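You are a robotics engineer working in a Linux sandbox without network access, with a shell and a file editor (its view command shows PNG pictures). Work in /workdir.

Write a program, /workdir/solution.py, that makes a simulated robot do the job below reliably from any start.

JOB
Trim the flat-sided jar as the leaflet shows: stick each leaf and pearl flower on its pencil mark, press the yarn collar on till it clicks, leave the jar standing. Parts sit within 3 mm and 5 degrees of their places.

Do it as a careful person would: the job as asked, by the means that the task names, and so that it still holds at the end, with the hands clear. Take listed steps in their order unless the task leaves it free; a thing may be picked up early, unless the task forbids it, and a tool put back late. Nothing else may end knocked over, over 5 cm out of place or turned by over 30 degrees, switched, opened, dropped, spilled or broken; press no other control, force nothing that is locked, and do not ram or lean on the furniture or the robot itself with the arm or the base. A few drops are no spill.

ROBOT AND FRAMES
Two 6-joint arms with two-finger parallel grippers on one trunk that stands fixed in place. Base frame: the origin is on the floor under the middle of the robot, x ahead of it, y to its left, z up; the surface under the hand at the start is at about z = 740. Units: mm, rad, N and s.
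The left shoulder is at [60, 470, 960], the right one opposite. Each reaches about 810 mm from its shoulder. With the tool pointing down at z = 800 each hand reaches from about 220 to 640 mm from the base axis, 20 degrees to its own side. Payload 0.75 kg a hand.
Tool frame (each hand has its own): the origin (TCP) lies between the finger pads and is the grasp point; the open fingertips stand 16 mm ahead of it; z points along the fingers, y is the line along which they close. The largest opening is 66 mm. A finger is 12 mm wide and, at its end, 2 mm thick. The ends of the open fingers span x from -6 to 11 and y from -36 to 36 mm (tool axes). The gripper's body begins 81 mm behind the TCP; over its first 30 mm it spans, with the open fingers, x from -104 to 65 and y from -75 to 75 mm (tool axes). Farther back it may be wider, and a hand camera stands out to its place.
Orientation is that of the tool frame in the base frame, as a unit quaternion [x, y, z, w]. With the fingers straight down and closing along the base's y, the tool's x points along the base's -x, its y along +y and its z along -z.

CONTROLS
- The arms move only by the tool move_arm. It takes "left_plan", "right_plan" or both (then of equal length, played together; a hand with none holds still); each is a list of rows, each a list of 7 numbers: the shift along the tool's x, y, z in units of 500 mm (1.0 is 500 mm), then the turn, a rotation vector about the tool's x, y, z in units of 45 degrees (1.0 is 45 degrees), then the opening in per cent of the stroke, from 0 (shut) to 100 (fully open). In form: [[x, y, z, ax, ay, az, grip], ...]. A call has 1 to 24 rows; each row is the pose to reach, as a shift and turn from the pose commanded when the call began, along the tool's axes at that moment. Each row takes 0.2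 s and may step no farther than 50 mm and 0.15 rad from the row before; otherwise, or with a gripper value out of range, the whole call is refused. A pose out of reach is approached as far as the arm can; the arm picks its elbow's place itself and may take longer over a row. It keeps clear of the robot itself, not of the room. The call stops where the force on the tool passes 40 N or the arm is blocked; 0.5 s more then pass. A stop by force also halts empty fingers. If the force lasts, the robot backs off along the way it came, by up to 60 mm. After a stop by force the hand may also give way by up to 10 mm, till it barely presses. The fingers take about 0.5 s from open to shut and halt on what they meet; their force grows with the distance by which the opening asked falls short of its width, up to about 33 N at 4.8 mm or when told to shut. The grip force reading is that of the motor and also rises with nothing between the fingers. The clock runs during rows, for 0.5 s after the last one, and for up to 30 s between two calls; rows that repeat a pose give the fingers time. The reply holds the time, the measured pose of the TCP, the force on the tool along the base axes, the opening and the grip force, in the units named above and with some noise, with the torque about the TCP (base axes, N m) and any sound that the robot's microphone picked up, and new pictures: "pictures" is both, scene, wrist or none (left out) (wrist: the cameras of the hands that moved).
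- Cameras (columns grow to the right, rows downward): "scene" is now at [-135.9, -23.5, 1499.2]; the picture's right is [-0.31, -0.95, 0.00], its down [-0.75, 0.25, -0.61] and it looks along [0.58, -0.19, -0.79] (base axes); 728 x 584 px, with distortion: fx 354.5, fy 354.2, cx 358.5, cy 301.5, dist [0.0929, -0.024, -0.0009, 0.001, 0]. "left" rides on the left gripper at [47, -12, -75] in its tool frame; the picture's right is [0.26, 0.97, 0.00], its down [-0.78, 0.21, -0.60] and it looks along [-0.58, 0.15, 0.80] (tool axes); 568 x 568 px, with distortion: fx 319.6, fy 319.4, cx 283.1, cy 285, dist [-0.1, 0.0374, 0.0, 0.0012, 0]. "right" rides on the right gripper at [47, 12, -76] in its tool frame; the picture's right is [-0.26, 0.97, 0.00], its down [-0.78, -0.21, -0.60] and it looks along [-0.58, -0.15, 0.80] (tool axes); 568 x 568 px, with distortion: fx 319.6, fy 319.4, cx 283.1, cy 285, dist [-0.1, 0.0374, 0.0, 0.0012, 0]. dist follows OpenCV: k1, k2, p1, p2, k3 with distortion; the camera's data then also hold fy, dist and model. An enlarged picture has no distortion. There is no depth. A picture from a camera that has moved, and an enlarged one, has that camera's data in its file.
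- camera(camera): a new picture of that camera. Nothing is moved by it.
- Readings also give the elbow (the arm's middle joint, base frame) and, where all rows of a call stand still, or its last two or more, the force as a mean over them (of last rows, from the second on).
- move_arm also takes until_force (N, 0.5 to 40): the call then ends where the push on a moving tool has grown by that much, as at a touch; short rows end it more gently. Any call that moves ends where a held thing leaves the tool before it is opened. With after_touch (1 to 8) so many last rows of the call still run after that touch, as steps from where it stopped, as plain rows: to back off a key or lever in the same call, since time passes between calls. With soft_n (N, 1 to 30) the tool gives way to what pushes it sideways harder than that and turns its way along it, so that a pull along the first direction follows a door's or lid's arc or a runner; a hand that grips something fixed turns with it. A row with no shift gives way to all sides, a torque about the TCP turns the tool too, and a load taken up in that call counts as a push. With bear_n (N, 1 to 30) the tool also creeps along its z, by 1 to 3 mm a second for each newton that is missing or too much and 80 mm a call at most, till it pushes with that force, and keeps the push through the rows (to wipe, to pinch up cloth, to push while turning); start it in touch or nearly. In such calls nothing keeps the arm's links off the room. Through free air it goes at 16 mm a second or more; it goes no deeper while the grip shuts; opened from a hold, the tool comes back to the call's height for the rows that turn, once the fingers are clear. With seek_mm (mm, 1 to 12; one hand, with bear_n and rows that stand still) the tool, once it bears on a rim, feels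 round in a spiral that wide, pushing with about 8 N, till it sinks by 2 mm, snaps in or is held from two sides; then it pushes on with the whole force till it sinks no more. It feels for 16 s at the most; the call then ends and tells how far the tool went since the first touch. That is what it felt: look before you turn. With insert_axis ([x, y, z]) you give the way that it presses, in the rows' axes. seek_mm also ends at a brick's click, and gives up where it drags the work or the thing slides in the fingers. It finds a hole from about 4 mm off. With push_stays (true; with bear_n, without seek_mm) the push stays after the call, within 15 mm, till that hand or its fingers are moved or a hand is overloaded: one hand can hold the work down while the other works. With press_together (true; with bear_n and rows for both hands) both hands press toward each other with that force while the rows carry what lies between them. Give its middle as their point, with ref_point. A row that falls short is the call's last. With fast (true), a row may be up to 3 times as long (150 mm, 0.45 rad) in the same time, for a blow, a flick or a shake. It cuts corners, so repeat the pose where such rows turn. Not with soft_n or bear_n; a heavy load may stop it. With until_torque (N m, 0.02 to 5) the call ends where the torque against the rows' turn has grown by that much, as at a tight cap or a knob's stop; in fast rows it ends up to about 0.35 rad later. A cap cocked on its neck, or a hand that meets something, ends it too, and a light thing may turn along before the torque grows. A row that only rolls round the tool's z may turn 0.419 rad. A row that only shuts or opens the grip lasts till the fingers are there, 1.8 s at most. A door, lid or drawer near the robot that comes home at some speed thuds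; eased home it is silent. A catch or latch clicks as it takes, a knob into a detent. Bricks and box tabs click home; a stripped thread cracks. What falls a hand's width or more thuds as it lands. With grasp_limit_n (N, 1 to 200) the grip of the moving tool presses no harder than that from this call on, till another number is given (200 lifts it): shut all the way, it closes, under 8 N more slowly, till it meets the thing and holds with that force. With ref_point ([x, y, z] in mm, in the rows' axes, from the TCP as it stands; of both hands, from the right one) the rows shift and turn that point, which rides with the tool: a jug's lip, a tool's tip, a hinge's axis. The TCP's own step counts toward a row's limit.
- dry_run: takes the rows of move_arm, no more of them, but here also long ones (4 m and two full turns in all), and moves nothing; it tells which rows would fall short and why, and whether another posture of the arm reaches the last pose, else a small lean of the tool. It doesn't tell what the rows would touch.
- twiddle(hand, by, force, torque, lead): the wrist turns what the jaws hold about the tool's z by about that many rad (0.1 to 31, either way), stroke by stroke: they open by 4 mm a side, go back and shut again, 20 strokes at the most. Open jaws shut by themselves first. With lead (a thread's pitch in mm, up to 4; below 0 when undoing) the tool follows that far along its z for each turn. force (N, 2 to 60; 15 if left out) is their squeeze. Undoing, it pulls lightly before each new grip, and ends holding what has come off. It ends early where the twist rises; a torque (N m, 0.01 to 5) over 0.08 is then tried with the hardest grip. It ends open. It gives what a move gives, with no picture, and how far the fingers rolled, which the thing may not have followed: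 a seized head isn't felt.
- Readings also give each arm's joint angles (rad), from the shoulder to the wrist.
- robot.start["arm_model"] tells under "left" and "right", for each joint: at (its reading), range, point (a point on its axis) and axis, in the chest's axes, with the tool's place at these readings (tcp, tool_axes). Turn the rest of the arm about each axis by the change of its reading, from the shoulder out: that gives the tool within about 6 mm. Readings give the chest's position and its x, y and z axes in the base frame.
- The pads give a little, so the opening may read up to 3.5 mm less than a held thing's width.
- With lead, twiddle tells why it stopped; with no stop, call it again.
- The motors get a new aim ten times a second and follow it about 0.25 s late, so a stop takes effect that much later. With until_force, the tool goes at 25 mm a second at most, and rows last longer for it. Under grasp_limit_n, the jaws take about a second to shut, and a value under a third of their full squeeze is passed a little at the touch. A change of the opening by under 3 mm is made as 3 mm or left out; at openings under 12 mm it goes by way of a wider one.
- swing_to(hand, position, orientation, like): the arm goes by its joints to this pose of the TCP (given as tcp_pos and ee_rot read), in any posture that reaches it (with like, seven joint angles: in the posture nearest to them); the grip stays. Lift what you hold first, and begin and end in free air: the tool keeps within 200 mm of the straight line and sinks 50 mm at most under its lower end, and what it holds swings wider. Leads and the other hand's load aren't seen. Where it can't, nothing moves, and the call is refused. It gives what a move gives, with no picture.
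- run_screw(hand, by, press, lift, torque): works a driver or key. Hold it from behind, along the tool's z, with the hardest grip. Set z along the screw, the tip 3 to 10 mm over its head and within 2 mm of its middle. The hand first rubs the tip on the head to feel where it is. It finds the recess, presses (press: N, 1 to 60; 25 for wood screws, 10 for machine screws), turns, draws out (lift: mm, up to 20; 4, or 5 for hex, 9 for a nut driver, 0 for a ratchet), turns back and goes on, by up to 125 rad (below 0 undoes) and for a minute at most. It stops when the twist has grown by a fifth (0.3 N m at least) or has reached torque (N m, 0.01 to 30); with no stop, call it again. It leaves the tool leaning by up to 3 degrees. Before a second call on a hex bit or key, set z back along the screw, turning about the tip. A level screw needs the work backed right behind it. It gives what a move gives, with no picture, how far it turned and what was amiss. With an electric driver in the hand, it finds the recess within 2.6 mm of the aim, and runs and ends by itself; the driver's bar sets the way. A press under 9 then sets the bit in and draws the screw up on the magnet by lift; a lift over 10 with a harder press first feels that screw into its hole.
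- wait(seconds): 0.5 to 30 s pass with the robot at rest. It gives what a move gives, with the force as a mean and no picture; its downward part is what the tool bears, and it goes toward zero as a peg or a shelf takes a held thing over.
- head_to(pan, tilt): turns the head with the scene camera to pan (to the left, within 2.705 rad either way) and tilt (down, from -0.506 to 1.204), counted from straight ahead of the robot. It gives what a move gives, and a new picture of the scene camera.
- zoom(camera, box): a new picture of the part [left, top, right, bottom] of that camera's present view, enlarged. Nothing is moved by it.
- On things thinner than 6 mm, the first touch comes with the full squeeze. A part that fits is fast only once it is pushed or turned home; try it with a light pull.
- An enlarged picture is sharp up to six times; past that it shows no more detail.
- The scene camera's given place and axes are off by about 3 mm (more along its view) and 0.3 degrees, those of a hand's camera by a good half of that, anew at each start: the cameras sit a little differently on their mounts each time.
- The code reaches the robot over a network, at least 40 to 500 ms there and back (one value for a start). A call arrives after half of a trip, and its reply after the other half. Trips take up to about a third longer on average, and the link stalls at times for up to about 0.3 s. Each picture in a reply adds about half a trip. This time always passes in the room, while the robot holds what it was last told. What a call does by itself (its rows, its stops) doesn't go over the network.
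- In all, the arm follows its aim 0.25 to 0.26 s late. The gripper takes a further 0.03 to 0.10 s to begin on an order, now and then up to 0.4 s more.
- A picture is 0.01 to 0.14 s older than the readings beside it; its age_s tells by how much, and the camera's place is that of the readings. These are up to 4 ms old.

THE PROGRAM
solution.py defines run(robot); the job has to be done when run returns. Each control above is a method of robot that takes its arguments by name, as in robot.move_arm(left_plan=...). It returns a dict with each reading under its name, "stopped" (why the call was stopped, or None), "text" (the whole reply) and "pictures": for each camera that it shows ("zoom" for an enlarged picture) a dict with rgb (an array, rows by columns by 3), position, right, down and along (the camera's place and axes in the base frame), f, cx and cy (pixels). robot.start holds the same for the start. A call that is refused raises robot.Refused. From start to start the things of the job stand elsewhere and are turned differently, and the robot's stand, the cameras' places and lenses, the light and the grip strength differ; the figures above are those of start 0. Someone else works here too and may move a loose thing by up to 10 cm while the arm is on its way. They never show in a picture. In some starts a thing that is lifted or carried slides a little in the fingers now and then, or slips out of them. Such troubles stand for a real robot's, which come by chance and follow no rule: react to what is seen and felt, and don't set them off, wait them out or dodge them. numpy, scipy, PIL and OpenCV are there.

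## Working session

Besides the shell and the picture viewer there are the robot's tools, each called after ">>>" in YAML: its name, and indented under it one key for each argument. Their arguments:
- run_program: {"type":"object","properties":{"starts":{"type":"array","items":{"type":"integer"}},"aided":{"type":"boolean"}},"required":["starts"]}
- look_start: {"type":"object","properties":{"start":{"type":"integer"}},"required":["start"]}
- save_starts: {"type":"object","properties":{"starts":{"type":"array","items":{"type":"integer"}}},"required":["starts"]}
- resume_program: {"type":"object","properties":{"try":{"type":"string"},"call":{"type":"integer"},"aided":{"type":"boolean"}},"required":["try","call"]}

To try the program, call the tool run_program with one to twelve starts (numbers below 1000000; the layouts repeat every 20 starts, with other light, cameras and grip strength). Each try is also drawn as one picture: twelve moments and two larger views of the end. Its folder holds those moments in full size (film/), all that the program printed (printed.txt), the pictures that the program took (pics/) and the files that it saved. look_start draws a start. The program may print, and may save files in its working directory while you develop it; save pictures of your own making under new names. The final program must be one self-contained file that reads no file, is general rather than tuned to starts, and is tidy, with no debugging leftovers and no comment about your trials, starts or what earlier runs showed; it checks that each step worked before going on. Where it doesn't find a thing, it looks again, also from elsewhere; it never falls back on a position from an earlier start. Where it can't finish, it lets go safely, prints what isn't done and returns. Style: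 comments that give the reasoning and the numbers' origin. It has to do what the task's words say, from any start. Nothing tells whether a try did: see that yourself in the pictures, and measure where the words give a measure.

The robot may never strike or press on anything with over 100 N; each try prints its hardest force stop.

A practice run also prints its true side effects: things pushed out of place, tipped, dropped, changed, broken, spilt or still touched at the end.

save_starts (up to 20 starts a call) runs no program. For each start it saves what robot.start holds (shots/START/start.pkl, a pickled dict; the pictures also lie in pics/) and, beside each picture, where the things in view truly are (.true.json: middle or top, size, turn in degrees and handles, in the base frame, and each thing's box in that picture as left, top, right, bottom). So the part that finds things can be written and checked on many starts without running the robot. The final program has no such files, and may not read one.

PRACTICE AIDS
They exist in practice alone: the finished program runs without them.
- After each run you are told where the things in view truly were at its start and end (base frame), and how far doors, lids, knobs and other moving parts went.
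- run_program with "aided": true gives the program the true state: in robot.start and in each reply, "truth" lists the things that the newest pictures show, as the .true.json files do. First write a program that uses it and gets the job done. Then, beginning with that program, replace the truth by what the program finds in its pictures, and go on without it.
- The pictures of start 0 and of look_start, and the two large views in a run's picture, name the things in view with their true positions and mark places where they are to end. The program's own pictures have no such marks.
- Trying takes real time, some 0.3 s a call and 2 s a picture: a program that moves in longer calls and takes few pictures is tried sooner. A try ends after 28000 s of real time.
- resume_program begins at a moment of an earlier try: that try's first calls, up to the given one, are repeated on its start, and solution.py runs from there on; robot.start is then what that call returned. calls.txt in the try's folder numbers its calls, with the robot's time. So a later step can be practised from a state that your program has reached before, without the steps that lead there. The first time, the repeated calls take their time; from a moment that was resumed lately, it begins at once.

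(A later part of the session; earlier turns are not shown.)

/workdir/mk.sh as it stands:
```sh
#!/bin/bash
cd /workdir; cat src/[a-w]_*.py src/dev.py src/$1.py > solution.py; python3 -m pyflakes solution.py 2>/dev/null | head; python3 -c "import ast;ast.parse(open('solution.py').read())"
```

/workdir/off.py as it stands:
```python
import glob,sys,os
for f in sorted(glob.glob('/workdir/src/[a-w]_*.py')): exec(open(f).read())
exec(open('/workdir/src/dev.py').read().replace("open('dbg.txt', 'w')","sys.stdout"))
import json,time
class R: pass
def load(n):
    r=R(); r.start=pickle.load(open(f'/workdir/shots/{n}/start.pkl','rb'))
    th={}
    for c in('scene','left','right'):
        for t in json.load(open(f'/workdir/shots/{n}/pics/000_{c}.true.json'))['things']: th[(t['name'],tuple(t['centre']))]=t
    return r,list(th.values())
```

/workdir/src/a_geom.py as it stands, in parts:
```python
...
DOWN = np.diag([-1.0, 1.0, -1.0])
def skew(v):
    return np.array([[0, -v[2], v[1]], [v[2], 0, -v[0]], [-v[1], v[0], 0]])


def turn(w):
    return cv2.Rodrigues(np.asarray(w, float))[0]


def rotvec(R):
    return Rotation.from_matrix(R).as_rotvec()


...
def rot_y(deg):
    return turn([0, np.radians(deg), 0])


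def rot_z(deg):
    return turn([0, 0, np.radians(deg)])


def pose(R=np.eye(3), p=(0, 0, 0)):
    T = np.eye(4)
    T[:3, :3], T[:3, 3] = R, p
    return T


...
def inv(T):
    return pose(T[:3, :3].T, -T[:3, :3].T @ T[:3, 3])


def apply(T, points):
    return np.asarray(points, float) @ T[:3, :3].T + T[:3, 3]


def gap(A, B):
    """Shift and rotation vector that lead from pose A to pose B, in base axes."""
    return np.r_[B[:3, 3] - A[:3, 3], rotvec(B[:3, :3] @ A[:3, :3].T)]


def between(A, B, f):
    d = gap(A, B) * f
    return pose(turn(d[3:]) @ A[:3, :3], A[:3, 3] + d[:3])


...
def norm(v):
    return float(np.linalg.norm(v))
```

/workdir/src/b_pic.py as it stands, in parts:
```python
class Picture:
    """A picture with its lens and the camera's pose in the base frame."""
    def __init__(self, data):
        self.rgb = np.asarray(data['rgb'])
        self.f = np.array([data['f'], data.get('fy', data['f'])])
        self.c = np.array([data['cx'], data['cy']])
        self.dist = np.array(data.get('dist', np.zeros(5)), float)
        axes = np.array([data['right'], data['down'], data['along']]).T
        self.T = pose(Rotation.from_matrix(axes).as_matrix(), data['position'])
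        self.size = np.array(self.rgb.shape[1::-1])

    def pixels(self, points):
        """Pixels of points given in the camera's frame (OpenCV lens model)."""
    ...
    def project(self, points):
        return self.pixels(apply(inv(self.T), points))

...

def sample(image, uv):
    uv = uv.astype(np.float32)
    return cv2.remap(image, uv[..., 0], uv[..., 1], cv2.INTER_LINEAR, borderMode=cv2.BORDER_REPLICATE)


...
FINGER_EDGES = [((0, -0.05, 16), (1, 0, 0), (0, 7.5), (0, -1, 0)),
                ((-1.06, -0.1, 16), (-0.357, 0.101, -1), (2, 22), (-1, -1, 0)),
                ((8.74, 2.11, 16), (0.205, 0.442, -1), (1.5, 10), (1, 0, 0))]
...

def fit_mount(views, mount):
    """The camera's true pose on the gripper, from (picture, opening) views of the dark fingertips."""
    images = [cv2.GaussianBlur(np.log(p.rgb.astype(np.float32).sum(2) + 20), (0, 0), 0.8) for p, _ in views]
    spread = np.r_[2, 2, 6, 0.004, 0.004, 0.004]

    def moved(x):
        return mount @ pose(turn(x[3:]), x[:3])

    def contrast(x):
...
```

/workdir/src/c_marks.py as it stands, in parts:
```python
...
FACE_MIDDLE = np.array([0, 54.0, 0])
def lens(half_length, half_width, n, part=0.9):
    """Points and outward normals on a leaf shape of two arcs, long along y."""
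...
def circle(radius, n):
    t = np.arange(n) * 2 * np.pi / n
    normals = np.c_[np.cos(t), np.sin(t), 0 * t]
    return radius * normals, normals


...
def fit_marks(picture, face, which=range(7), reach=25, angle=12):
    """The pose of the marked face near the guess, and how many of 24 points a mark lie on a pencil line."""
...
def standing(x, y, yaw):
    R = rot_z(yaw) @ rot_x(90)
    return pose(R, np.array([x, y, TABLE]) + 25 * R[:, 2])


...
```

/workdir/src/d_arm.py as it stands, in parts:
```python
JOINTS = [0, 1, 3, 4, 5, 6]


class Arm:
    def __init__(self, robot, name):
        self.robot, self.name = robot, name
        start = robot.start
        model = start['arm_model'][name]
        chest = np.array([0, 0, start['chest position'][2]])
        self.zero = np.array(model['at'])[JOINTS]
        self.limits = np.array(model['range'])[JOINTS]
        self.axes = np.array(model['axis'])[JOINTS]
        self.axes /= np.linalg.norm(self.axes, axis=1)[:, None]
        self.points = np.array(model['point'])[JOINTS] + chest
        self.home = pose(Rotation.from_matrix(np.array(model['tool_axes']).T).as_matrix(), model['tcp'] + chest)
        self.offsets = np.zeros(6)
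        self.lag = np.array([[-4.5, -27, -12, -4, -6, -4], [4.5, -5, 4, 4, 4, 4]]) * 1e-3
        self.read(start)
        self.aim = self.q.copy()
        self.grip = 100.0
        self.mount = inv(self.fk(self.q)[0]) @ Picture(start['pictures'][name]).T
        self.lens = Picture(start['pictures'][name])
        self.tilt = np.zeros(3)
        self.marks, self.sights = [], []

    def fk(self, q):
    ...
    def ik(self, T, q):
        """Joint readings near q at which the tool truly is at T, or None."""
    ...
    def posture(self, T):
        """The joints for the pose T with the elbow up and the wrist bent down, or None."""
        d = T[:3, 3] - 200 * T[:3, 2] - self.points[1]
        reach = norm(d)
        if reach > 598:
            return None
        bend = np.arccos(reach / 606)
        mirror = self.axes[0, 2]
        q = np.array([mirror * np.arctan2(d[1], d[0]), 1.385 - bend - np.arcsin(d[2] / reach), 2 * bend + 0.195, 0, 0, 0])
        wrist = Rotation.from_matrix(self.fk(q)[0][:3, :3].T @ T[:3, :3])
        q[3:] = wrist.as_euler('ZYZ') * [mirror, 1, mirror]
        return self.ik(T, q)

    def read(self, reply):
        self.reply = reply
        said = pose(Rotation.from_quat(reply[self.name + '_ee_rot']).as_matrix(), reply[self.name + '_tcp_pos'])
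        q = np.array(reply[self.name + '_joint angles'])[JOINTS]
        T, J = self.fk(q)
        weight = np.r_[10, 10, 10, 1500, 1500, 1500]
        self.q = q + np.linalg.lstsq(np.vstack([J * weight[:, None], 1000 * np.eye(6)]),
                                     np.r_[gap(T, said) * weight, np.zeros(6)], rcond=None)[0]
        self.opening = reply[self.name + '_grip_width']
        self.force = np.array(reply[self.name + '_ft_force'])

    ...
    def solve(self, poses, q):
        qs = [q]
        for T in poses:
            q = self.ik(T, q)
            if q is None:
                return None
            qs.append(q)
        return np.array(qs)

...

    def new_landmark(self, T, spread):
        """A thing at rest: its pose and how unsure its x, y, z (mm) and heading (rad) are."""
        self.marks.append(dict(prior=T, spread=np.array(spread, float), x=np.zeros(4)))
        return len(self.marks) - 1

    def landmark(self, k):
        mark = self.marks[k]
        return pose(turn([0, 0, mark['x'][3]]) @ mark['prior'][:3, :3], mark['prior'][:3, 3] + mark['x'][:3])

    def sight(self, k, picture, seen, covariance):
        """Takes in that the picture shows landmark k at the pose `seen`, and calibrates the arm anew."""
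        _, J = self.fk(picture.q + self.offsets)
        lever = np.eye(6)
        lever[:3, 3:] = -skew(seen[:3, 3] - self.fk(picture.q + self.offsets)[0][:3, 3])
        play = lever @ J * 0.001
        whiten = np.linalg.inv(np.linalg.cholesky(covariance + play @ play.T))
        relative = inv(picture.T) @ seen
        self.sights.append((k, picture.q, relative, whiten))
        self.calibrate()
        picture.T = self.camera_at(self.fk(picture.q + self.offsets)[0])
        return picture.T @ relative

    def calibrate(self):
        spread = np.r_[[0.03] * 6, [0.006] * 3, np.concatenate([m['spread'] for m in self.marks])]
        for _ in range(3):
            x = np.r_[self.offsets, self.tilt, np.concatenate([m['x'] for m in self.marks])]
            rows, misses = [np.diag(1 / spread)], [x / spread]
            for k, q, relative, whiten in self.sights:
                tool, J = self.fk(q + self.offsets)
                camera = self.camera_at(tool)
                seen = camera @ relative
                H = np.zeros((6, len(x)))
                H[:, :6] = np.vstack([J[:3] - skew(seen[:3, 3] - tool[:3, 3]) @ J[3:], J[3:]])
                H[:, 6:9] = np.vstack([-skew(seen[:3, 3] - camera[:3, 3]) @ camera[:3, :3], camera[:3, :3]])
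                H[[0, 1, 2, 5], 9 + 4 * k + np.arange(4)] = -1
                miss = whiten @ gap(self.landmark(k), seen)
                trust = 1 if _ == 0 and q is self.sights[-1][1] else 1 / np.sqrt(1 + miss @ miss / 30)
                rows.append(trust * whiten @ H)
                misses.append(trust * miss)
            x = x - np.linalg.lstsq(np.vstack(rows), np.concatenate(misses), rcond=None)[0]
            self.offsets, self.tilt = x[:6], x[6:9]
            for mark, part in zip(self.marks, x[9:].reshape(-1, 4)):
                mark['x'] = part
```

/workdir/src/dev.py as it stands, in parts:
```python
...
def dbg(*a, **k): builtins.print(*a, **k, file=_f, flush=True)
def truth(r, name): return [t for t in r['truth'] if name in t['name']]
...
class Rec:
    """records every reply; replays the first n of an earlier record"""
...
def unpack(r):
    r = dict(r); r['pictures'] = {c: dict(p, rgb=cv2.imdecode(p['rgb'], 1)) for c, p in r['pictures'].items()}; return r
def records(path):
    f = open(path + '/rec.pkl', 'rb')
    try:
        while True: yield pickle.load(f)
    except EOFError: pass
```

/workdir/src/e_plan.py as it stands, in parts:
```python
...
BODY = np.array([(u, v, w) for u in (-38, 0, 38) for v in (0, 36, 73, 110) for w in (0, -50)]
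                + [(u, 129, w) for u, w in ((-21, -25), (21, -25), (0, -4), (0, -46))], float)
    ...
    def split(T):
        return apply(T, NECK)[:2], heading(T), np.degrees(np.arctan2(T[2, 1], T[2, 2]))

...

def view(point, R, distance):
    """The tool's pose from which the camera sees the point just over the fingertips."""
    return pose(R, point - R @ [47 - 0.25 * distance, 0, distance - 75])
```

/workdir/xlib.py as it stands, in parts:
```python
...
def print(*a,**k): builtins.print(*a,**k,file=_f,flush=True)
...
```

View /workdir/pics/m.png

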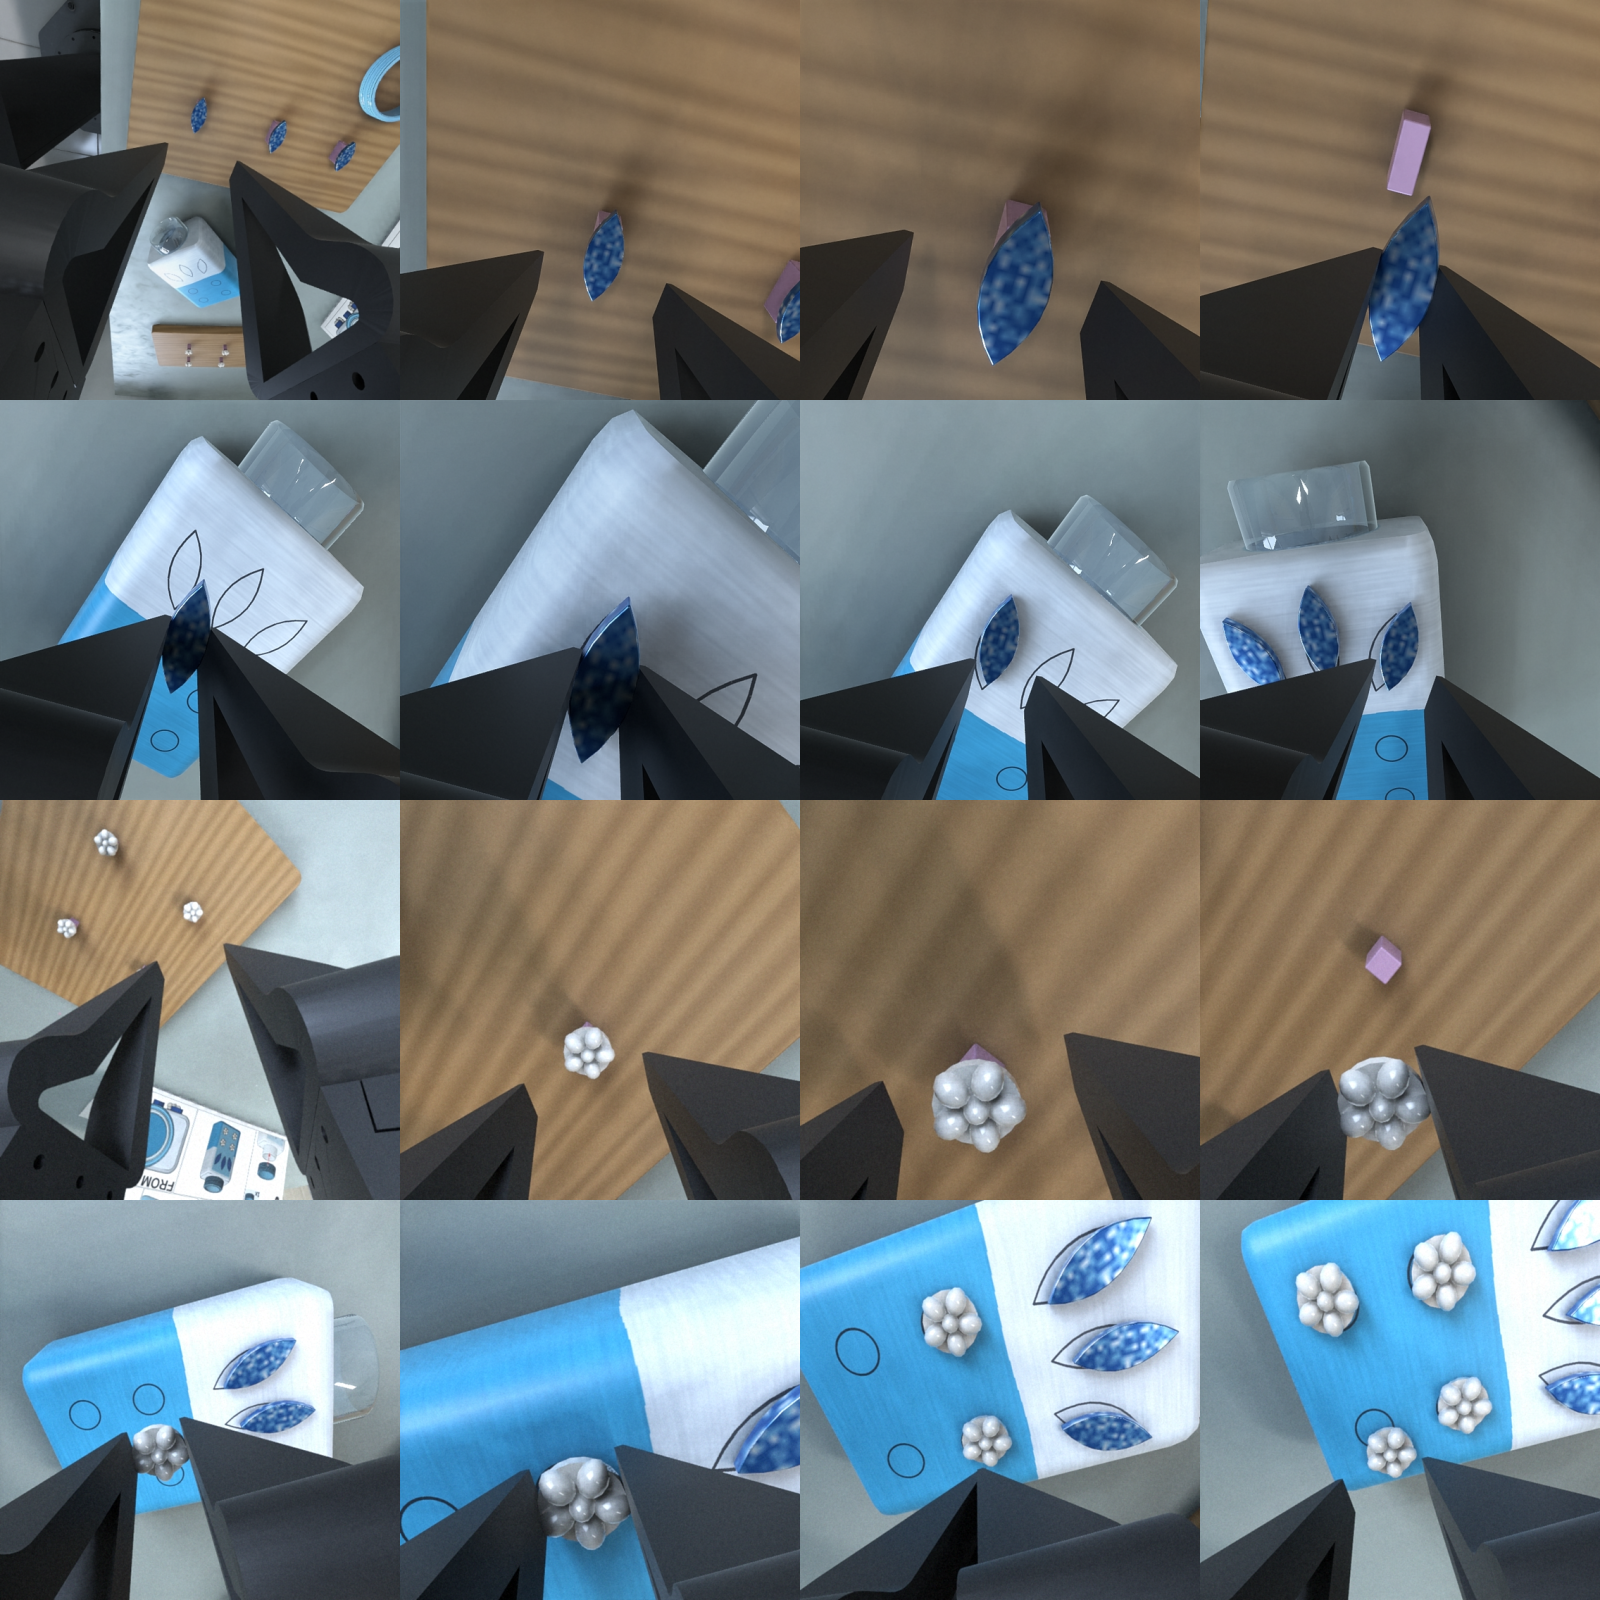

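```bash
cd /workdir; python3 - <<'E'
import re
s=open('src/d_arm.py').read()
a=s.index("    def read(self, reply):"); b=s.index("    def new_landmark")
new='''    def agree(self, q, said):
        """The joints near q that put the tool at the pose that was read: it has more digits than they have."""
        T, J = self.fk(q)
        weight = np.r_[10, 10, 10, 1500, 1500, 1500]
        return q + np.linalg.lstsq(np.vstack([J * weight[:, None], 1000 * np.eye(6)]),
                                   np.r_[gap(T, said) * weight, np.zeros(6)], rcond=None)[0]

    def read(self, reply):
        self.reply = reply
        said = pose(Rotation.from_quat(reply[self.name + '_ee_rot']).as_matrix(), reply[self.name + '_tcp_pos'])
        self.q = self.agree(np.array(reply[self.name + '_joint angles'])[JOINTS], said)
        self.opening = reply[self.name + '_grip_width']
        self.force = np.array(reply[self.name + '_ft_force'])

    @property
    def tool(self):
        return self.fk(self.q + self.offsets)[0]

    def camera_at(self, q):
        return self.fk(q + self.offsets)[0] @ self.mount @ pose(turn(self.tilt))

    def look(self, box=None):
        if box is None:
            picture = Picture(self.robot.camera(camera=self.name)['pictures'][self.name])
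        else:
            picture = Picture(self.robot.zoom(camera=self.name, box=[int(b) for b in box])['pictures']['zoom'])
        self.q = picture.q = self.agree(self.q, picture.T @ inv(self.given_mount))
        picture.T = self.camera_at(self.q)
        picture.clear = between_fingers(picture, self.mount, self.opening)
        return picture

    def look_at(self, points, margin):
        """An enlarged picture that holds the points with so many mm around them."""
        self.lens.T = self.camera_at(self.q)
        return self.look(self.lens.box(points, margin))

    def send(self, aims, **options):
        """Moves through joint aims. Rows count from the last command, so that is what is kept track of."""
        path = [self.aim]
        for aim in aims:
            step = gap(self.fk(path[-1])[0], self.fk(aim)[0])
            n = int(max(norm(step[:3]) / 45, norm(step[3:]) / 0.135)) + 1
            path += list(np.linspace(path[-1], aim, n + 1)[1:])
        for first in range(1, len(path), 24):
            back, rows = inv(self.fk(self.aim)[0]), []
            for self.aim in path[first:first + 24]:
                step = back @ self.fk(self.aim)[0]
                rows.append([*map(float, np.r_[step[:3, 3] / 500, rotvec(step[:3, :3]) / (np.pi / 4)]), self.grip])
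            self.read(self.robot.move_arm(**{self.name + '_plan': rows}, **options))
            if self.reply['stopped']:
                self.aim, self.in_step = self.q + LAG.mean(0), False
                raise Trouble(f"the {self.name} arm was stopped: {self.reply['stopped']}")

    def solve(self, poses, q):
        qs = [q]
        for T in poses:
            q = self.ik(T, q)
            if q is None:
                return None
            qs.append(q)
        return np.array(qs)

    def bearing(self, q, force):
        """How far the aims must lie beyond q for the tool to push down with this force (below 0: to bear a load)."""
        return -force * self.fk(q)[1][2] / 1000 * GIVE

    def follow(self, qs, load=0.0):
        if qs is None:
            raise Trouble(f"the way leads out of the {self.name} arm's reach")
        lag, aims = np.clip(self.aim - self.q, *LAG), []
        for step, q in zip(np.diff(qs, axis=0), qs[1:]):
            lag = np.where(step > 4e-4, LAG[1], np.where(step < -4e-4, LAG[0], lag))
            aims.append(q + lag + self.bearing(q, -load))
        self.send(aims)

    def move(self, T, step=20, load=0.0):
        """In a straight line to T."""
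        start = self.tool
        d = gap(start, T)
        n = int(max(norm(d[:3]) / step, norm(d[3:]) / 0.09)) + 1
        self.follow(self.solve([between(start, T, (i + 1) / n) for i in range(n)], self.q), load)

    def travel(self, T, over):
        """Through free air to T: up to the height `over`, across and down. The wrist turns by its joints."""
        goal = self.posture(T)
        if goal is None:
            raise Trouble(f"a pose is out of the {self.name} arm's reach")
        a, b = self.tool[:3, 3], T[:3, 3]
        if norm(a[:2] - b[:2]) < 25:
            over = 0
        corners = np.array([[*a, 0], [*a[:2], max(a[2], over), 0], [*b[:2], max(b[2], over), 1], [*b, 1]])
        qs = [self.q]
        for first, last in zip(corners, corners[1:]):
            n = int(np.ceil(max(norm((last - first)[:3]) / 35, (last - first)[3] * abs(goal - self.q).max() / 0.1)))
            for point in np.linspace(first, last, n + 1)[1:]:
                seed = self.q + (goal - self.q) * point[3]
                q = self.ik(pose(self.fk(seed + self.offsets)[0][:3, :3], point[:3]), seed)
                qs.append(seed if q is None else q)
        self.follow(np.array(qs))
        if not self.in_step:
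            self.swing(T)

    def approach(self, T, within=1.0, tries=4, learn=True):
        """Comes down on T so that every joint arrives from the same side, again while the readings miss it."""
        q = self.ik(T, self.q)
        if q is None:
            raise Trouble(f"a pose is out of the {self.name} arm's reach")
        for attempt in range(tries):
            aim = q + self.bias
            before = aim + RUN_IN + 0.7 * np.sign(RUN_IN) * (LAG[1] - LAG[0]) * (RUN_IN < 0)
            self.send([before, before, aim + 0.6 * RUN_IN, aim + 0.25 * RUN_IN, aim])
            miss = gap(T, self.tool)
            dbg('   approach', miss[:3], np.degrees(miss[3:]), np.round(self.bias * 1e3, 1))
            if learn:
                self.bias += 0.6 * np.clip(q - self.q, -0.008, 0.008)
            if max(norm(miss[:2]), abs(miss[2])) < within * (1 + 0.2 * attempt):
                break
        return miss

    def swing(self, T):
        q = self.posture(T)
        T = self.fk(q)[0]
        self.read(self.robot.swing_to(hand=self.name, position=T[:3, 3].tolist(),
                                      orientation=Rotation.from_matrix(T[:3, :3]).as_quat().tolist(),
                                      like=np.insert(q, 2, 0).tolist()))
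        self.aim, self.in_step = q, True

    def jaws(self, opening, force=200):
        self.grip = float(np.clip(opening / 0.655, 0, 100))
        self.send([self.aim] * 2, grasp_limit_n=force)

    def outward(self, point):
        """The direction from the shoulder to the point, in degrees."""
        return np.degrees(np.arctan2(*(point - self.points[1])[1::-1]))

    def view(self, point, distance, lean, side=0, roll=0):
        """The tool's pose from which the camera sees the point just over the fingertips."""
        R = rot_z(self.outward(point) + side) @ rot_y(-lean) @ rot_z(roll) @ DOWN
        return pose(R, point - R @ [47 - 0.25 * distance, 0, distance - 75])

    def park(self):
        self.travel(pose(DOWN, [300, np.sign(self.points[1, 1]) * 470, 1000]), 930)

    def find_mount(self):
        views = []
        for opening in (20, 66):
            self.jaws(opening)
            views.append((self.look([134, 70, 434, 370]), self.opening))
        mount, share = fit_mount(views, self.given_mount)
        dbg('mount', (inv(self.given_mount) @ mount)[:3, 3], share)
        if share > 0.6:
            self.mount = mount
        return share > 0.6

'''
s=s[:a]+new+s[b:]
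s=s.replace("JOINTS = [0, 1, 3, 4, 5, 6]\n","""JOINTS = [0, 1, 3, 4, 5, 6]
LAG = np.array([[-4.5, -27, -12, -4, -6, -4], [4.5, -5, 4, 4, 4, 4]]) * 1e-3
RUN_IN = np.array([-12, -25, -15, -15, 15, -15]) * 1e-3
GIVE = np.array([0, 1 / 265, 1 / 227, 0, 0, 0])


class Trouble(Exception):
    \"\"\"A step didn't work out.\"\"\"
""")
s=s.replace("        self.lag = np.array([[-4.5, -27, -12, -4, -6, -4], [4.5, -5, 4, 4, 4, 4]]) * 1e-3\n","        self.bias = np.array([3, -9, 3, 4, -4, 3]) * 1e-3\n")
s=s.replace("""        self.aim = self.q.copy()
        self.grip = 100.0
        self.mount = inv(self.fk(self.q)[0]) @ Picture(start['pictures'][name]).T
        self.lens = Picture(start['pictures'][name])
""","""        self.aim, self.in_step = self.q + LAG.mean(0), False
        self.grip = 100.0
        self.lens = Picture(start['pictures'][name])
        self.mount = self.given_mount = inv(self.fk(self.q)[0]) @ self.lens.T
""")
s=s.replace("        return self.ik(T, q)\n","        q = self.ik(T, q)\n        return q if q is not None and q[4] > 0.3 else None\n",1)
s=s.replace("picture.T = self.camera_at(self.fk(picture.q + self.offsets)[0])","picture.T = self.camera_at(picture.q)").replace("camera = self.camera_at(tool)","camera = self.camera_at(q)")
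open('src/d_arm.py','w').write(s)
s=open('src/b_pic.py').read()
s=s.replace("""        self.size = np.array(self.rgb.shape[1::-1])
""","""        self.size = np.array(self.rgb.shape[1::-1])
        self.clear = np.ones(self.rgb.shape[:2], np.float32)
""")
s=s.replace("""

def sample(image, uv):""","""
    def box(self, points, margin):
        \"\"\"The box to enlarge so that it holds the points; no smaller than the sixth up to which it is sharp.\"\"\"
        points = np.reshape(points, (-1, 3))
        uv = self.project(points)
        half = np.ptp(uv, axis=0) / 2 + margin * self.f / norm(points.mean(0) - self.T[:3, 3])
        half = (self.size - 2) * np.clip((half / self.size).max(), 1 / 12, 1 / 2)
        middle = np.clip((uv.min(0) + uv.max(0)) / 2, half, self.size - 1 - half)
        return [int(b) for b in (*(middle - half), *(middle + half))]


def sample(image, uv):""")
s=s.replace("""def fit_mount(""","""def between_fingers(picture, mount, opening):
    \"\"\"A mask of the part of a hand's picture that its fingers leave free, with 0.4 mm to spare.\"\"\"
    clear = np.ones(picture.rgb.shape[:2], np.uint8)
    (far, far_way), (near, near_way) = [np.array(edge[:2]) for edge in FINGER_EDGES[1:]]
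    corners = np.array([far + [-0.7, -0.3, 0.4], near + [0.3, -2.5, 0.4], near + 22 * near_way + [0.4, -0.4, 0],
                        near + 70 * near_way, (30, 100, -50), (-25, 100, -50), far + 70 * far_way - [0.5, 0, 0]])
    for side in (-1, 1):
        points = apply(inv(mount), (corners + [0, opening / 2, 0]) * [1, side, 1])
        uv = points[:, :2] / np.maximum(points[:, 2:], 5) * picture.f + picture.c
        cv2.fillConvexPoly(clear, cv2.convexHull(uv.astype(np.int32)), 0)
    return clear.astype(np.float32)


def fit_mount(""")
open('src/b_pic.py','w').write(s)
s=open('src/e_plan.py').read()
s=s[:s.index("def view(point")]
open('src/e_plan.py','w').write(s)
E
cat > src/x5.py <<'E'
def run(robot):
    robot=Rec(robot)
    L,Rr=Arm(robot,'left'),Arm(robot,'right')
    for a in (L,Rr): a.swing(pose(DOWN,[300,np.sign(a.points[1,1])*470,1000]))
    r=robot.head_to(pan=0,tilt=0.95); S=Picture(r['pictures']['scene']); tr=r['truth']
    def z(pts,m): return robot.zoom(camera='scene',box=S.box(pts,m))
    for n in('leaf board','flower board'): z(truth(r,n)[0]['centre'],160)
    j=truth(r,'sided')[0]; c=np.array(truth(r,'collar')[0]['centre']); z(j['centre'],100); z(c,40)
    J=standing(*j['centre'][:2],j['yaw'])
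    for a in (L,Rr): a.find_mount()
    p=np.mean([t['centre'] for t in truth(r,'glitter')],0)
    L.travel(L.view(p,260,20),900); L.look_at(p,130)
    for d,lean,side,roll in((190,15,0,0),(160,20,0,60)):
        L.travel(L.view(c,d,lean,side,roll),850); L.look_at(c,60)
    L.park()
    a=Rr; p=np.mean([t['centre'] for t in truth(r,'pearl')],0)
    a.travel(a.view(p,230,20),900); a.look_at(p,110)
    m=apply(J,FACE_MIDDLE); k=a.new_landmark(J,[.3,.3,.3,.01]); az=np.degrees(np.arctan2(-J[1,2],-J[0,2]))-a.outward(m)
    for side,lean in((az*.4,35),(az,45),(az*.4-np.sign(az)*30,20)):
        T=a.view(m,230,lean,side)
        if a.posture(T) is None: dbg('no view',side,lean); continue
        a.travel(T,910); g=a.landmark(k); p=a.look_at(apply(g,BODY),25); T,hits,cov=fit_marks(p,g,range(7),45); dbg(hits)
        lever=np.eye(6); lever[:3,3:]=skew(T[:3,:3]@FACE_MIDDLE); cov=lever@cov@lever.T
        if hits.sum()>70: a.sight(k,p,T,cov)
    dbg(np.degrees(a.offsets))
    a.park()
E
./mk.sh x5
```

```text
(no output)
```

>>> run_program:
  starts: [21,32,25]
  aided: true

```text
start 21: the program ran to its end; ended at 56 s after 32 calls; force stops 0; side effects: none; picture: runs/017_start21/film.png
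truly, at the start (base frame, mm): flat-sided jar middle [455.0, -100.0, 804.0], turned -90.0 degrees; glitter leaf middle [330.0, 141.0, 772.0], turned -86.0 degrees; glitter leaf middle [395.0, 146.0, 772.0], turned -86.0 degrees; glitter leaf middle [460.0, 150.0, 772.0], turned -86.0 degrees; large pearl flower middle [344.0, -278.0, 773.0], turned -87.0 degrees; large pearl flower middle [348.0, -353.0, 773.0], turned -70.0 degrees; large pearl flower middle [419.0, -273.0, 773.0], turned -53.0 degrees; large pearl flower middle [423.0, -348.0, 773.0], turned -36.0 degrees; yarn collar middle [271.0, 103.0, 762.0], turned -8.0 degrees; leaf board middle [393.0, 181.0, 755.0], turned -86.0 degrees; flower board middle [391.0, -320.0, 755.0], turned -87.0 degrees; jar leaflet middle [702.0, -119.0, 873.0], turned -86.0 degrees
truly, at the end (base frame, mm): flat-sided jar middle [455.0, -100.0, 804.0], turned -90.0 degrees; glitter leaf middle [330.0, 141.0, 772.0], turned -86.0 degrees; glitter leaf middle [395.0, 146.0, 772.0], turned -86.0 degrees; glitter leaf middle [460.0, 150.0, 772.0], turned -86.0 degrees; large pearl flower middle [344.0, -278.0, 773.0], turned -87.0 degrees; large pearl flower middle [348.0, -353.0, 773.0], turned -70.0 degrees; large pearl flower middle [419.0, -273.0, 773.0], turned -53.0 degrees; yarn collar middle [271.0, 103.0, 762.0], turned -8.0 degrees; flower board middle [391.0, -320.0, 755.0], turned -87.0 degrees; leaf board middle [393.0, 181.0, 755.0], turned -86.0 degrees

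start 32: the program ran to its end; ended at 44 s after 31 calls; force stops 0; side effects: none; picture: runs/017_start32/film.png
truly, at the start (base frame, mm): flat-sided jar middle [448.0, -44.0, 804.0], turned 5.0 degrees; glitter leaf middle [360.0, 343.0, 772.0], turned -100.0 degrees; glitter leaf middle [488.0, 320.0, 772.0], turned -100.0 degrees; large pearl flower middle [423.0, -184.0, 773.0], turned -114.0 degrees; large pearl flower middle [392.0, -252.0, 773.0], turned -97.0 degrees; large pearl flower middle [492.0, -215.0, 773.0], turned -80.0 degrees; large pearl flower middle [461.0, -283.0, 773.0], turned -63.0 degrees; yarn collar middle [564.0, 392.0, 762.0], turned 78.0 degrees; flower board middle [446.0, -244.0, 755.0], turned -114.0 degrees
truly, at the end (base frame, mm): flat-sided jar middle [448.0, -44.0, 804.0], turned 5.0 degrees; glitter leaf middle [360.0, 343.0, 772.0], turned -100.0 degrees; glitter leaf middle [424.0, 331.0, 772.0], turned -100.0 degrees; glitter leaf middle [488.0, 320.0, 772.0], turned -100.0 degrees; large pearl flower middle [392.0, -252.0, 773.0], turned -97.0 degrees; yarn collar middle [564.0, 392.0, 762.0], turned 78.0 degrees; leaf board middle [430.0, 366.0, 755.0], turned -100.0 degrees; flower board middle [446.0, -244.0, 755.0], turned -114.0 degrees

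start 25: the program ran to its end; ended at 47 s after 32 calls; force stops 0; side effects: none; picture: runs/017_start25/film.png
truly, at the start (base frame, mm): flat-sided jar middle [505.0, -150.0, 804.0], turned -90.0 degrees; glitter leaf middle [391.0, 131.0, 772.0], turned -106.0 degrees; glitter leaf middle [453.0, 113.0, 772.0], turned -106.0 degrees; glitter leaf middle [516.0, 95.0, 772.0], turned -106.0 degrees; large pearl flower middle [440.0, -368.0, 773.0], turned -91.0 degrees; large pearl flower middle [438.0, -443.0, 773.0], turned -74.0 degrees; large pearl flower middle [515.0, -370.0, 773.0], turned -57.0 degrees; yarn collar middle [534.0, 222.0, 766.0], turned -15.0 degrees; leaf board middle [463.0, 147.0, 755.0], turned -106.0 degrees; flower board middle [484.0, -414.0, 755.0], turned -91.0 degrees
truly, at the end (base frame, mm): flat-sided jar middle [505.0, -150.0, 804.0], turned -90.0 degrees; glitter leaf middle [391.0, 131.0, 772.0], turned -106.0 degrees; glitter leaf middle [453.0, 113.0, 772.0], turned -106.0 degrees; glitter leaf middle [516.0, 95.0, 772.0], turned -106.0 degrees; large pearl flower middle [440.0, -368.0, 773.0], turned -91.0 degrees; large pearl flower middle [438.0, -443.0, 773.0], turned -74.0 degrees; large pearl flower middle [515.0, -370.0, 773.0], turned -57.0 degrees; large pearl flower middle [513.0, -445.0, 773.0], turned -40.0 degrees; yarn collar middle [534.0, 222.0, 766.0], turned -15.0 degrees; flower board middle [484.0, -414.0, 755.0], turned -91.0 degrees; leaf board middle [463.0, 147.0, 755.0], turned -106.0 degrees
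```

```bash
cd /workdir; for d in $(ls -d runs/*|tail -3); do echo $d; cat $d/dbg.txt; done
```

```text
runs/017_start21
mount [-0.37  0.43  1.69] 1.0
mount [ 0.45 -0.37  0.33] 0.9895833333333334
[24. 24. 24. 24. 24. 24. 24.]
[24. 24. 24. 24. 24. 24. 24.]
[24. 24. 24. 23. 24. 17. 22.]
[-2.38  0.5  -0.87  4.47  2.7   2.59]
runs/017_start25
mount [ 0.58 -0.05  0.34] 1.0
mount [-0.51 -0.94 -0.7 ] 1.0
[24. 24. 24. 24. 24. 24. 24.]
[24. 24. 24. 24. 24. 24. 24.]
[24. 24. 24. 24. 24. 22. 24.]
[ 0.6  -0.1   0.32 -1.58 -0.69 -1.95]
runs/017_start32
mount [-0.56  1.26 -2.11] 1.0
mount [-0.65  0.46 -0.58] 1.0
[24. 24. 24. 24. 24. 24. 24.]
[24. 24. 24. 24. 24. 24. 24.]
[24. 21.  6. 12. 10. 10.  9.]
[-1.73 -0.04  0.    3.68  1.27 -2.31]
```

```bash
cd /workdir; cat > mm.py <<'E'
# python3 mm.py OUT SIZE COLS dir:i,j,k ...   (montage of recorded pictures, by picture index)
from off import *
out,size,cols=sys.argv[1],int(sys.argv[2]),int(sys.argv[3]); ims=[]
for a in sys.argv[4:]:
    d,w=a.split(':'); P=[r for n,k,r in records(glob.glob(f'runs/{d}*')[0]) if r and r['pictures'] and n!='start']
    for i in w.split(','):
        p=list(unpack(P[int(i)])['pictures'].values())[0]['rgb']; ims.append(cv2.resize(p,(size,size),interpolation=cv2.INTER_AREA))
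while len(ims)%cols: ims.append(0*ims[0])
cv2.imwrite(out,np.vstack([np.hstack(ims[i:i+cols]) for i in range(0,len(ims),cols)])[...,::-1])
E
python3 mm.py pics/m.png 330 5 017_start21:0,1,2,3,4,9,10,11,12,13 017_start32:0,1,2,3,4,9,10,11,12,13 017_start25:0,1,2,3,15
```

```text
(no output)
```

View /workdir/pics/m.png

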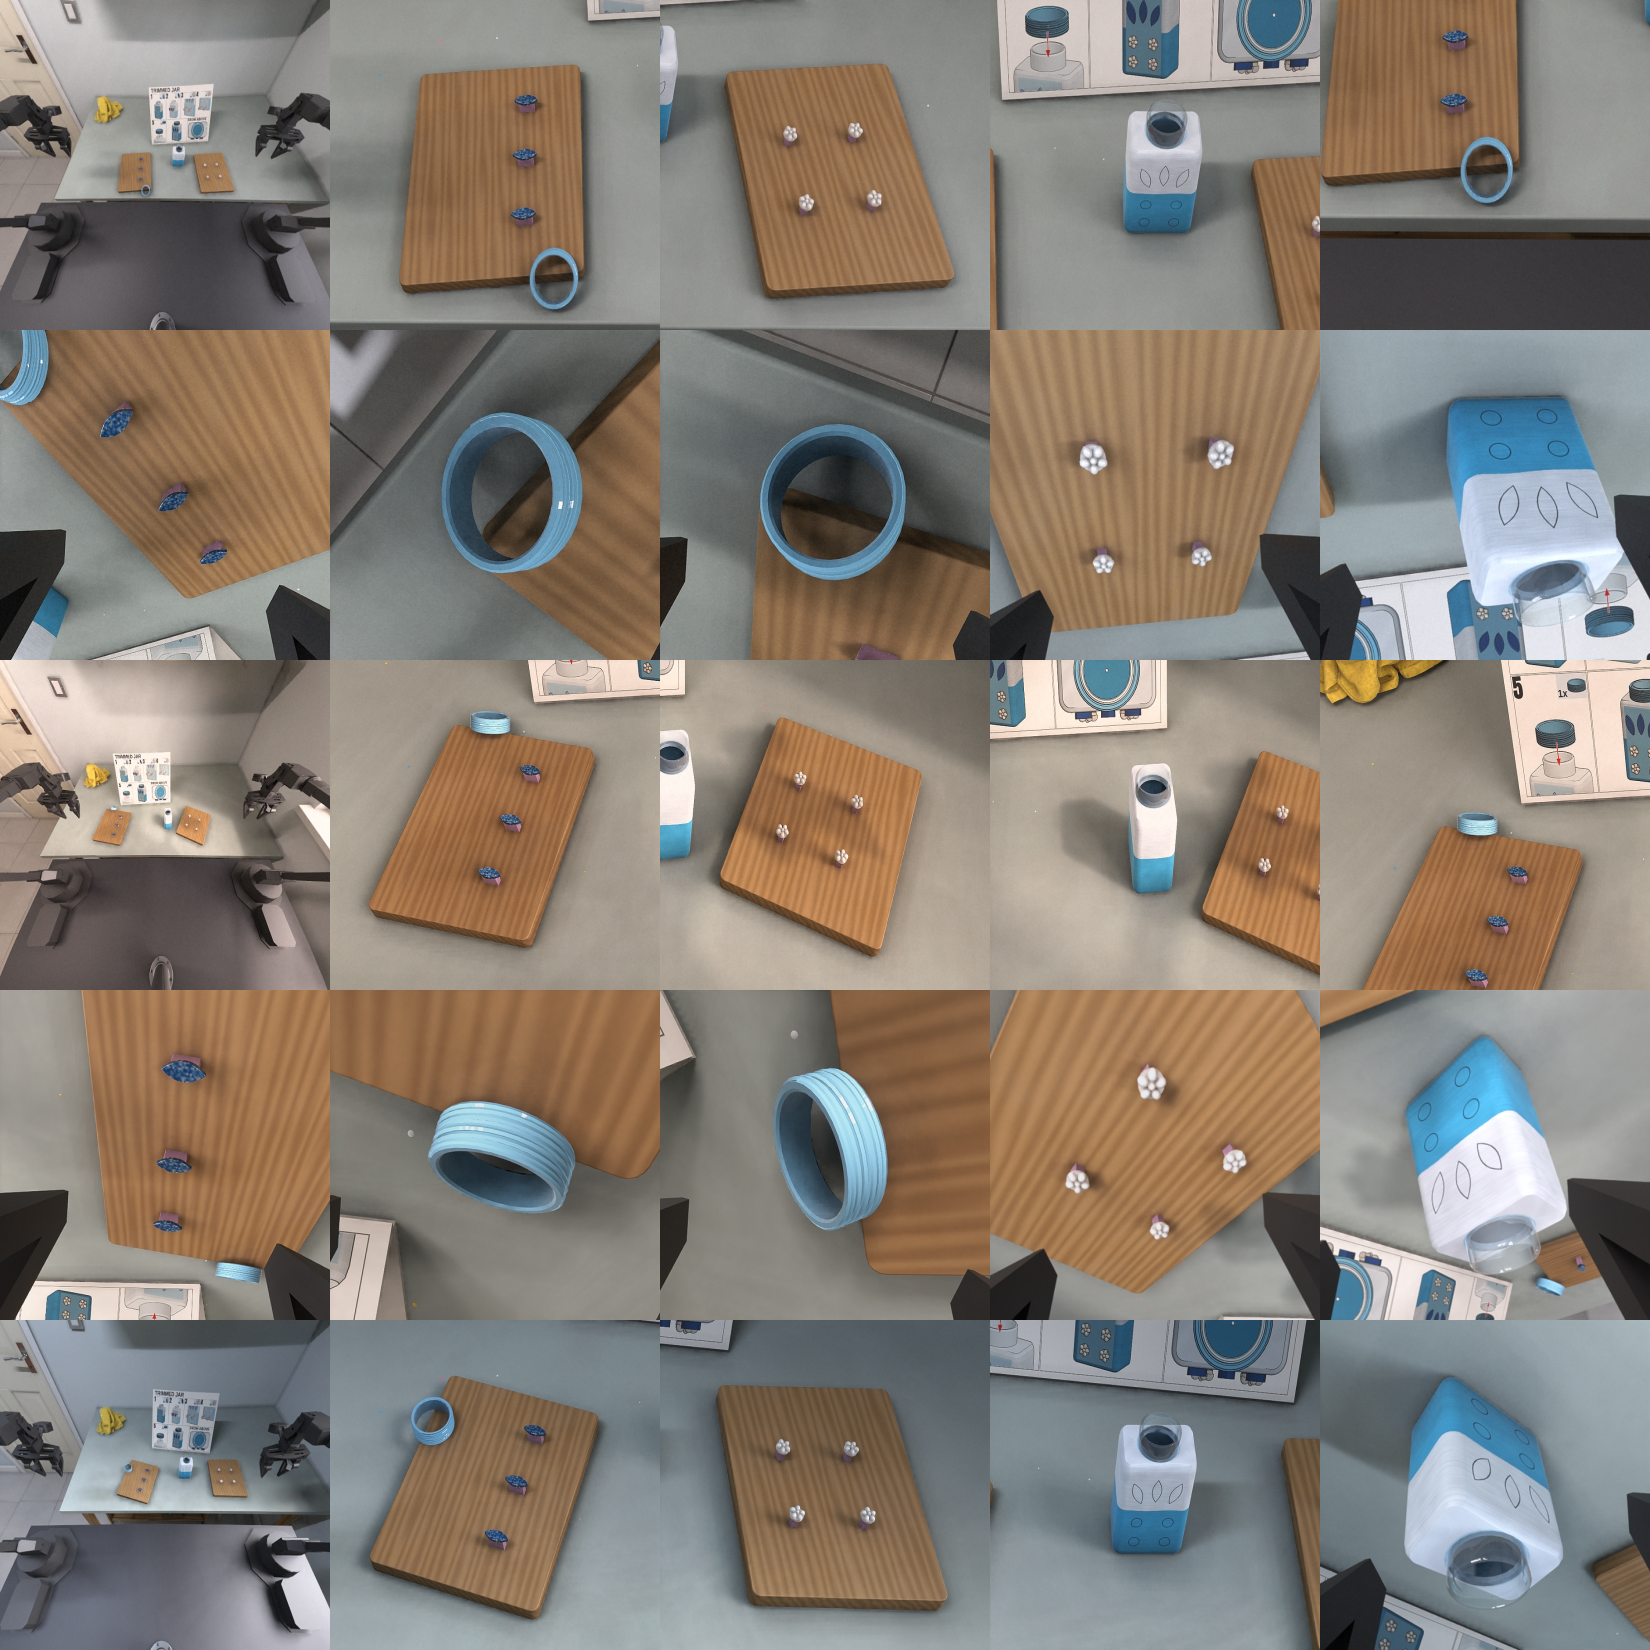

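```bash
cd /workdir
cat > t.py <<'E'
from off import *
def tints(rgb):
    r,g,b=np.moveaxis(np.log(rgb.astype(np.float32)+8),-1,0); return np.stack([b-r,2*g-r-b,(r+g+b)/3],-1)
rows={k:[] for k in 'board table blue white leaf flower collar'.split()}
for n in range(20):
    r,T=load(n); p=Picture(r.start['pictures']['scene']); F=tints(p.rgb)
    def med(P): return np.median(sample(F,p.project(np.array(P,float))[None])[0],0)
    g=lambda s:[t for t in T if s in t['name']]
    j=g('sided')[0]; J=standing(*j['centre'][:2],j['yaw']); yy=abs(j['yaw']+90)>30
    rows['blue'].append(med(apply(J,[(-38,30,-25)] if yy else [(0,30,0),(0,20,0),(0,40,0)])))
    rows['white'].append(med(apply(J,[(-38,80,-25)] if yy else [(0,100,0),(-10,98,0),(10,98,0)])))
    rows['table'].append(med([[j['centre'][0]-80+d,j['centre'][1]+e,740] for d in(-20,0,20) for e in(-20,0,20)]))
    for b in g('board'): rows['board'].append(med([np.add(b['centre'],[d,e,3]) for d in(-60,-30,0,30,60) for e in(-60,-30,0,30,60)]))
for k,v in rows.items():
    if v: v=np.array(v); print(k,np.percentile(v,[0,10,50,90,100],axis=0).T.round(2).tolist())
E
python3 t.py
```

```text
board [[-0.73, -0.68, -0.62, -0.48, -0.44], [0.03, 0.05, 0.1, 0.14, 0.17], [4.5, 4.7, 4.85, 5.1, 5.25]]
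table [[-0.16, -0.07, -0.02, 0.11, 0.17], [-0.01, 0.02, 0.05, 0.1, 0.11], [4.68, 4.96, 5.13, 5.4, 5.56]]
blue [[0.76, 0.79, 0.9, 1.04, 1.15], [0.35, 0.41, 0.48, 0.53, 0.56], [4.28, 4.41, 4.77, 5.09, 5.19]]
white [[-0.12, -0.0, 0.03, 0.14, 0.23], [-0.08, -0.04, -0.01, 0.01, 0.03], [5.03, 5.08, 5.35, 5.57, 5.57]]
```

```bash
cd /workdir; cat > t2.py <<'E'
from off import *
def pics(d): return [Picture(list(unpack(r)['pictures'].values())[0]) for n,k,r in records(glob.glob(f'runs/{d}*')[0]) if r and r['pictures'] and n!='start']
def jar_cloud(hu=38,hw=25,r=9,foot=3,top=104,sh=111,ins=6):
    P=[]
    for v,i in((0,foot),(foot,0),(57.5,0),(top,0),(sh,ins)):
        for su,sw,a0 in((1,1,0),(-1,1,90),(-1,-1,180),(1,-1,270)):
            for a in np.radians(a0+np.linspace(0,90,5)): P.append((su*(hu-r)+(r-i)*np.cos(a),v,-25+sw*(hw-r)+(r-i)*np.sin(a)))
    return np.array(P)
ims=[]
for d,i,J in(('017_start21',13,standing(455,-100,-90)),('017_start25',14,standing(505,-150,-90)),('017_start32',14,standing(448,-44,5))):
    p=pics(d)[i]; T,h,c=fit_marks(p,J,range(7),45); print(h)
    s=1.4; im=cv2.resize(p.rgb,None,fx=s,fy=s,interpolation=cv2.INTER_CUBIC)
    P=jar_cloud(); N=np.array([(21*np.cos(a),v,-25+21*np.sin(a)) for a in np.arange(0,6.28,.3) for v in(111,129)])
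    for u in (p.project(apply(T,np.vstack([P,N])))+.5)*s-.5: cv2.circle(im,tuple(int(round(x)) for x in u),1,(255,0,0),-1)
    ims.append(im)
cv2.imwrite('pics/m.png',np.hstack(ims)[...,::-1])
E
python3 t2.py
```

```text
[24. 24. 24. 24. 24. 24. 24.]
[24. 24. 24. 24. 24. 24. 24.]
[24. 24. 24. 24. 24. 24. 24.]
```

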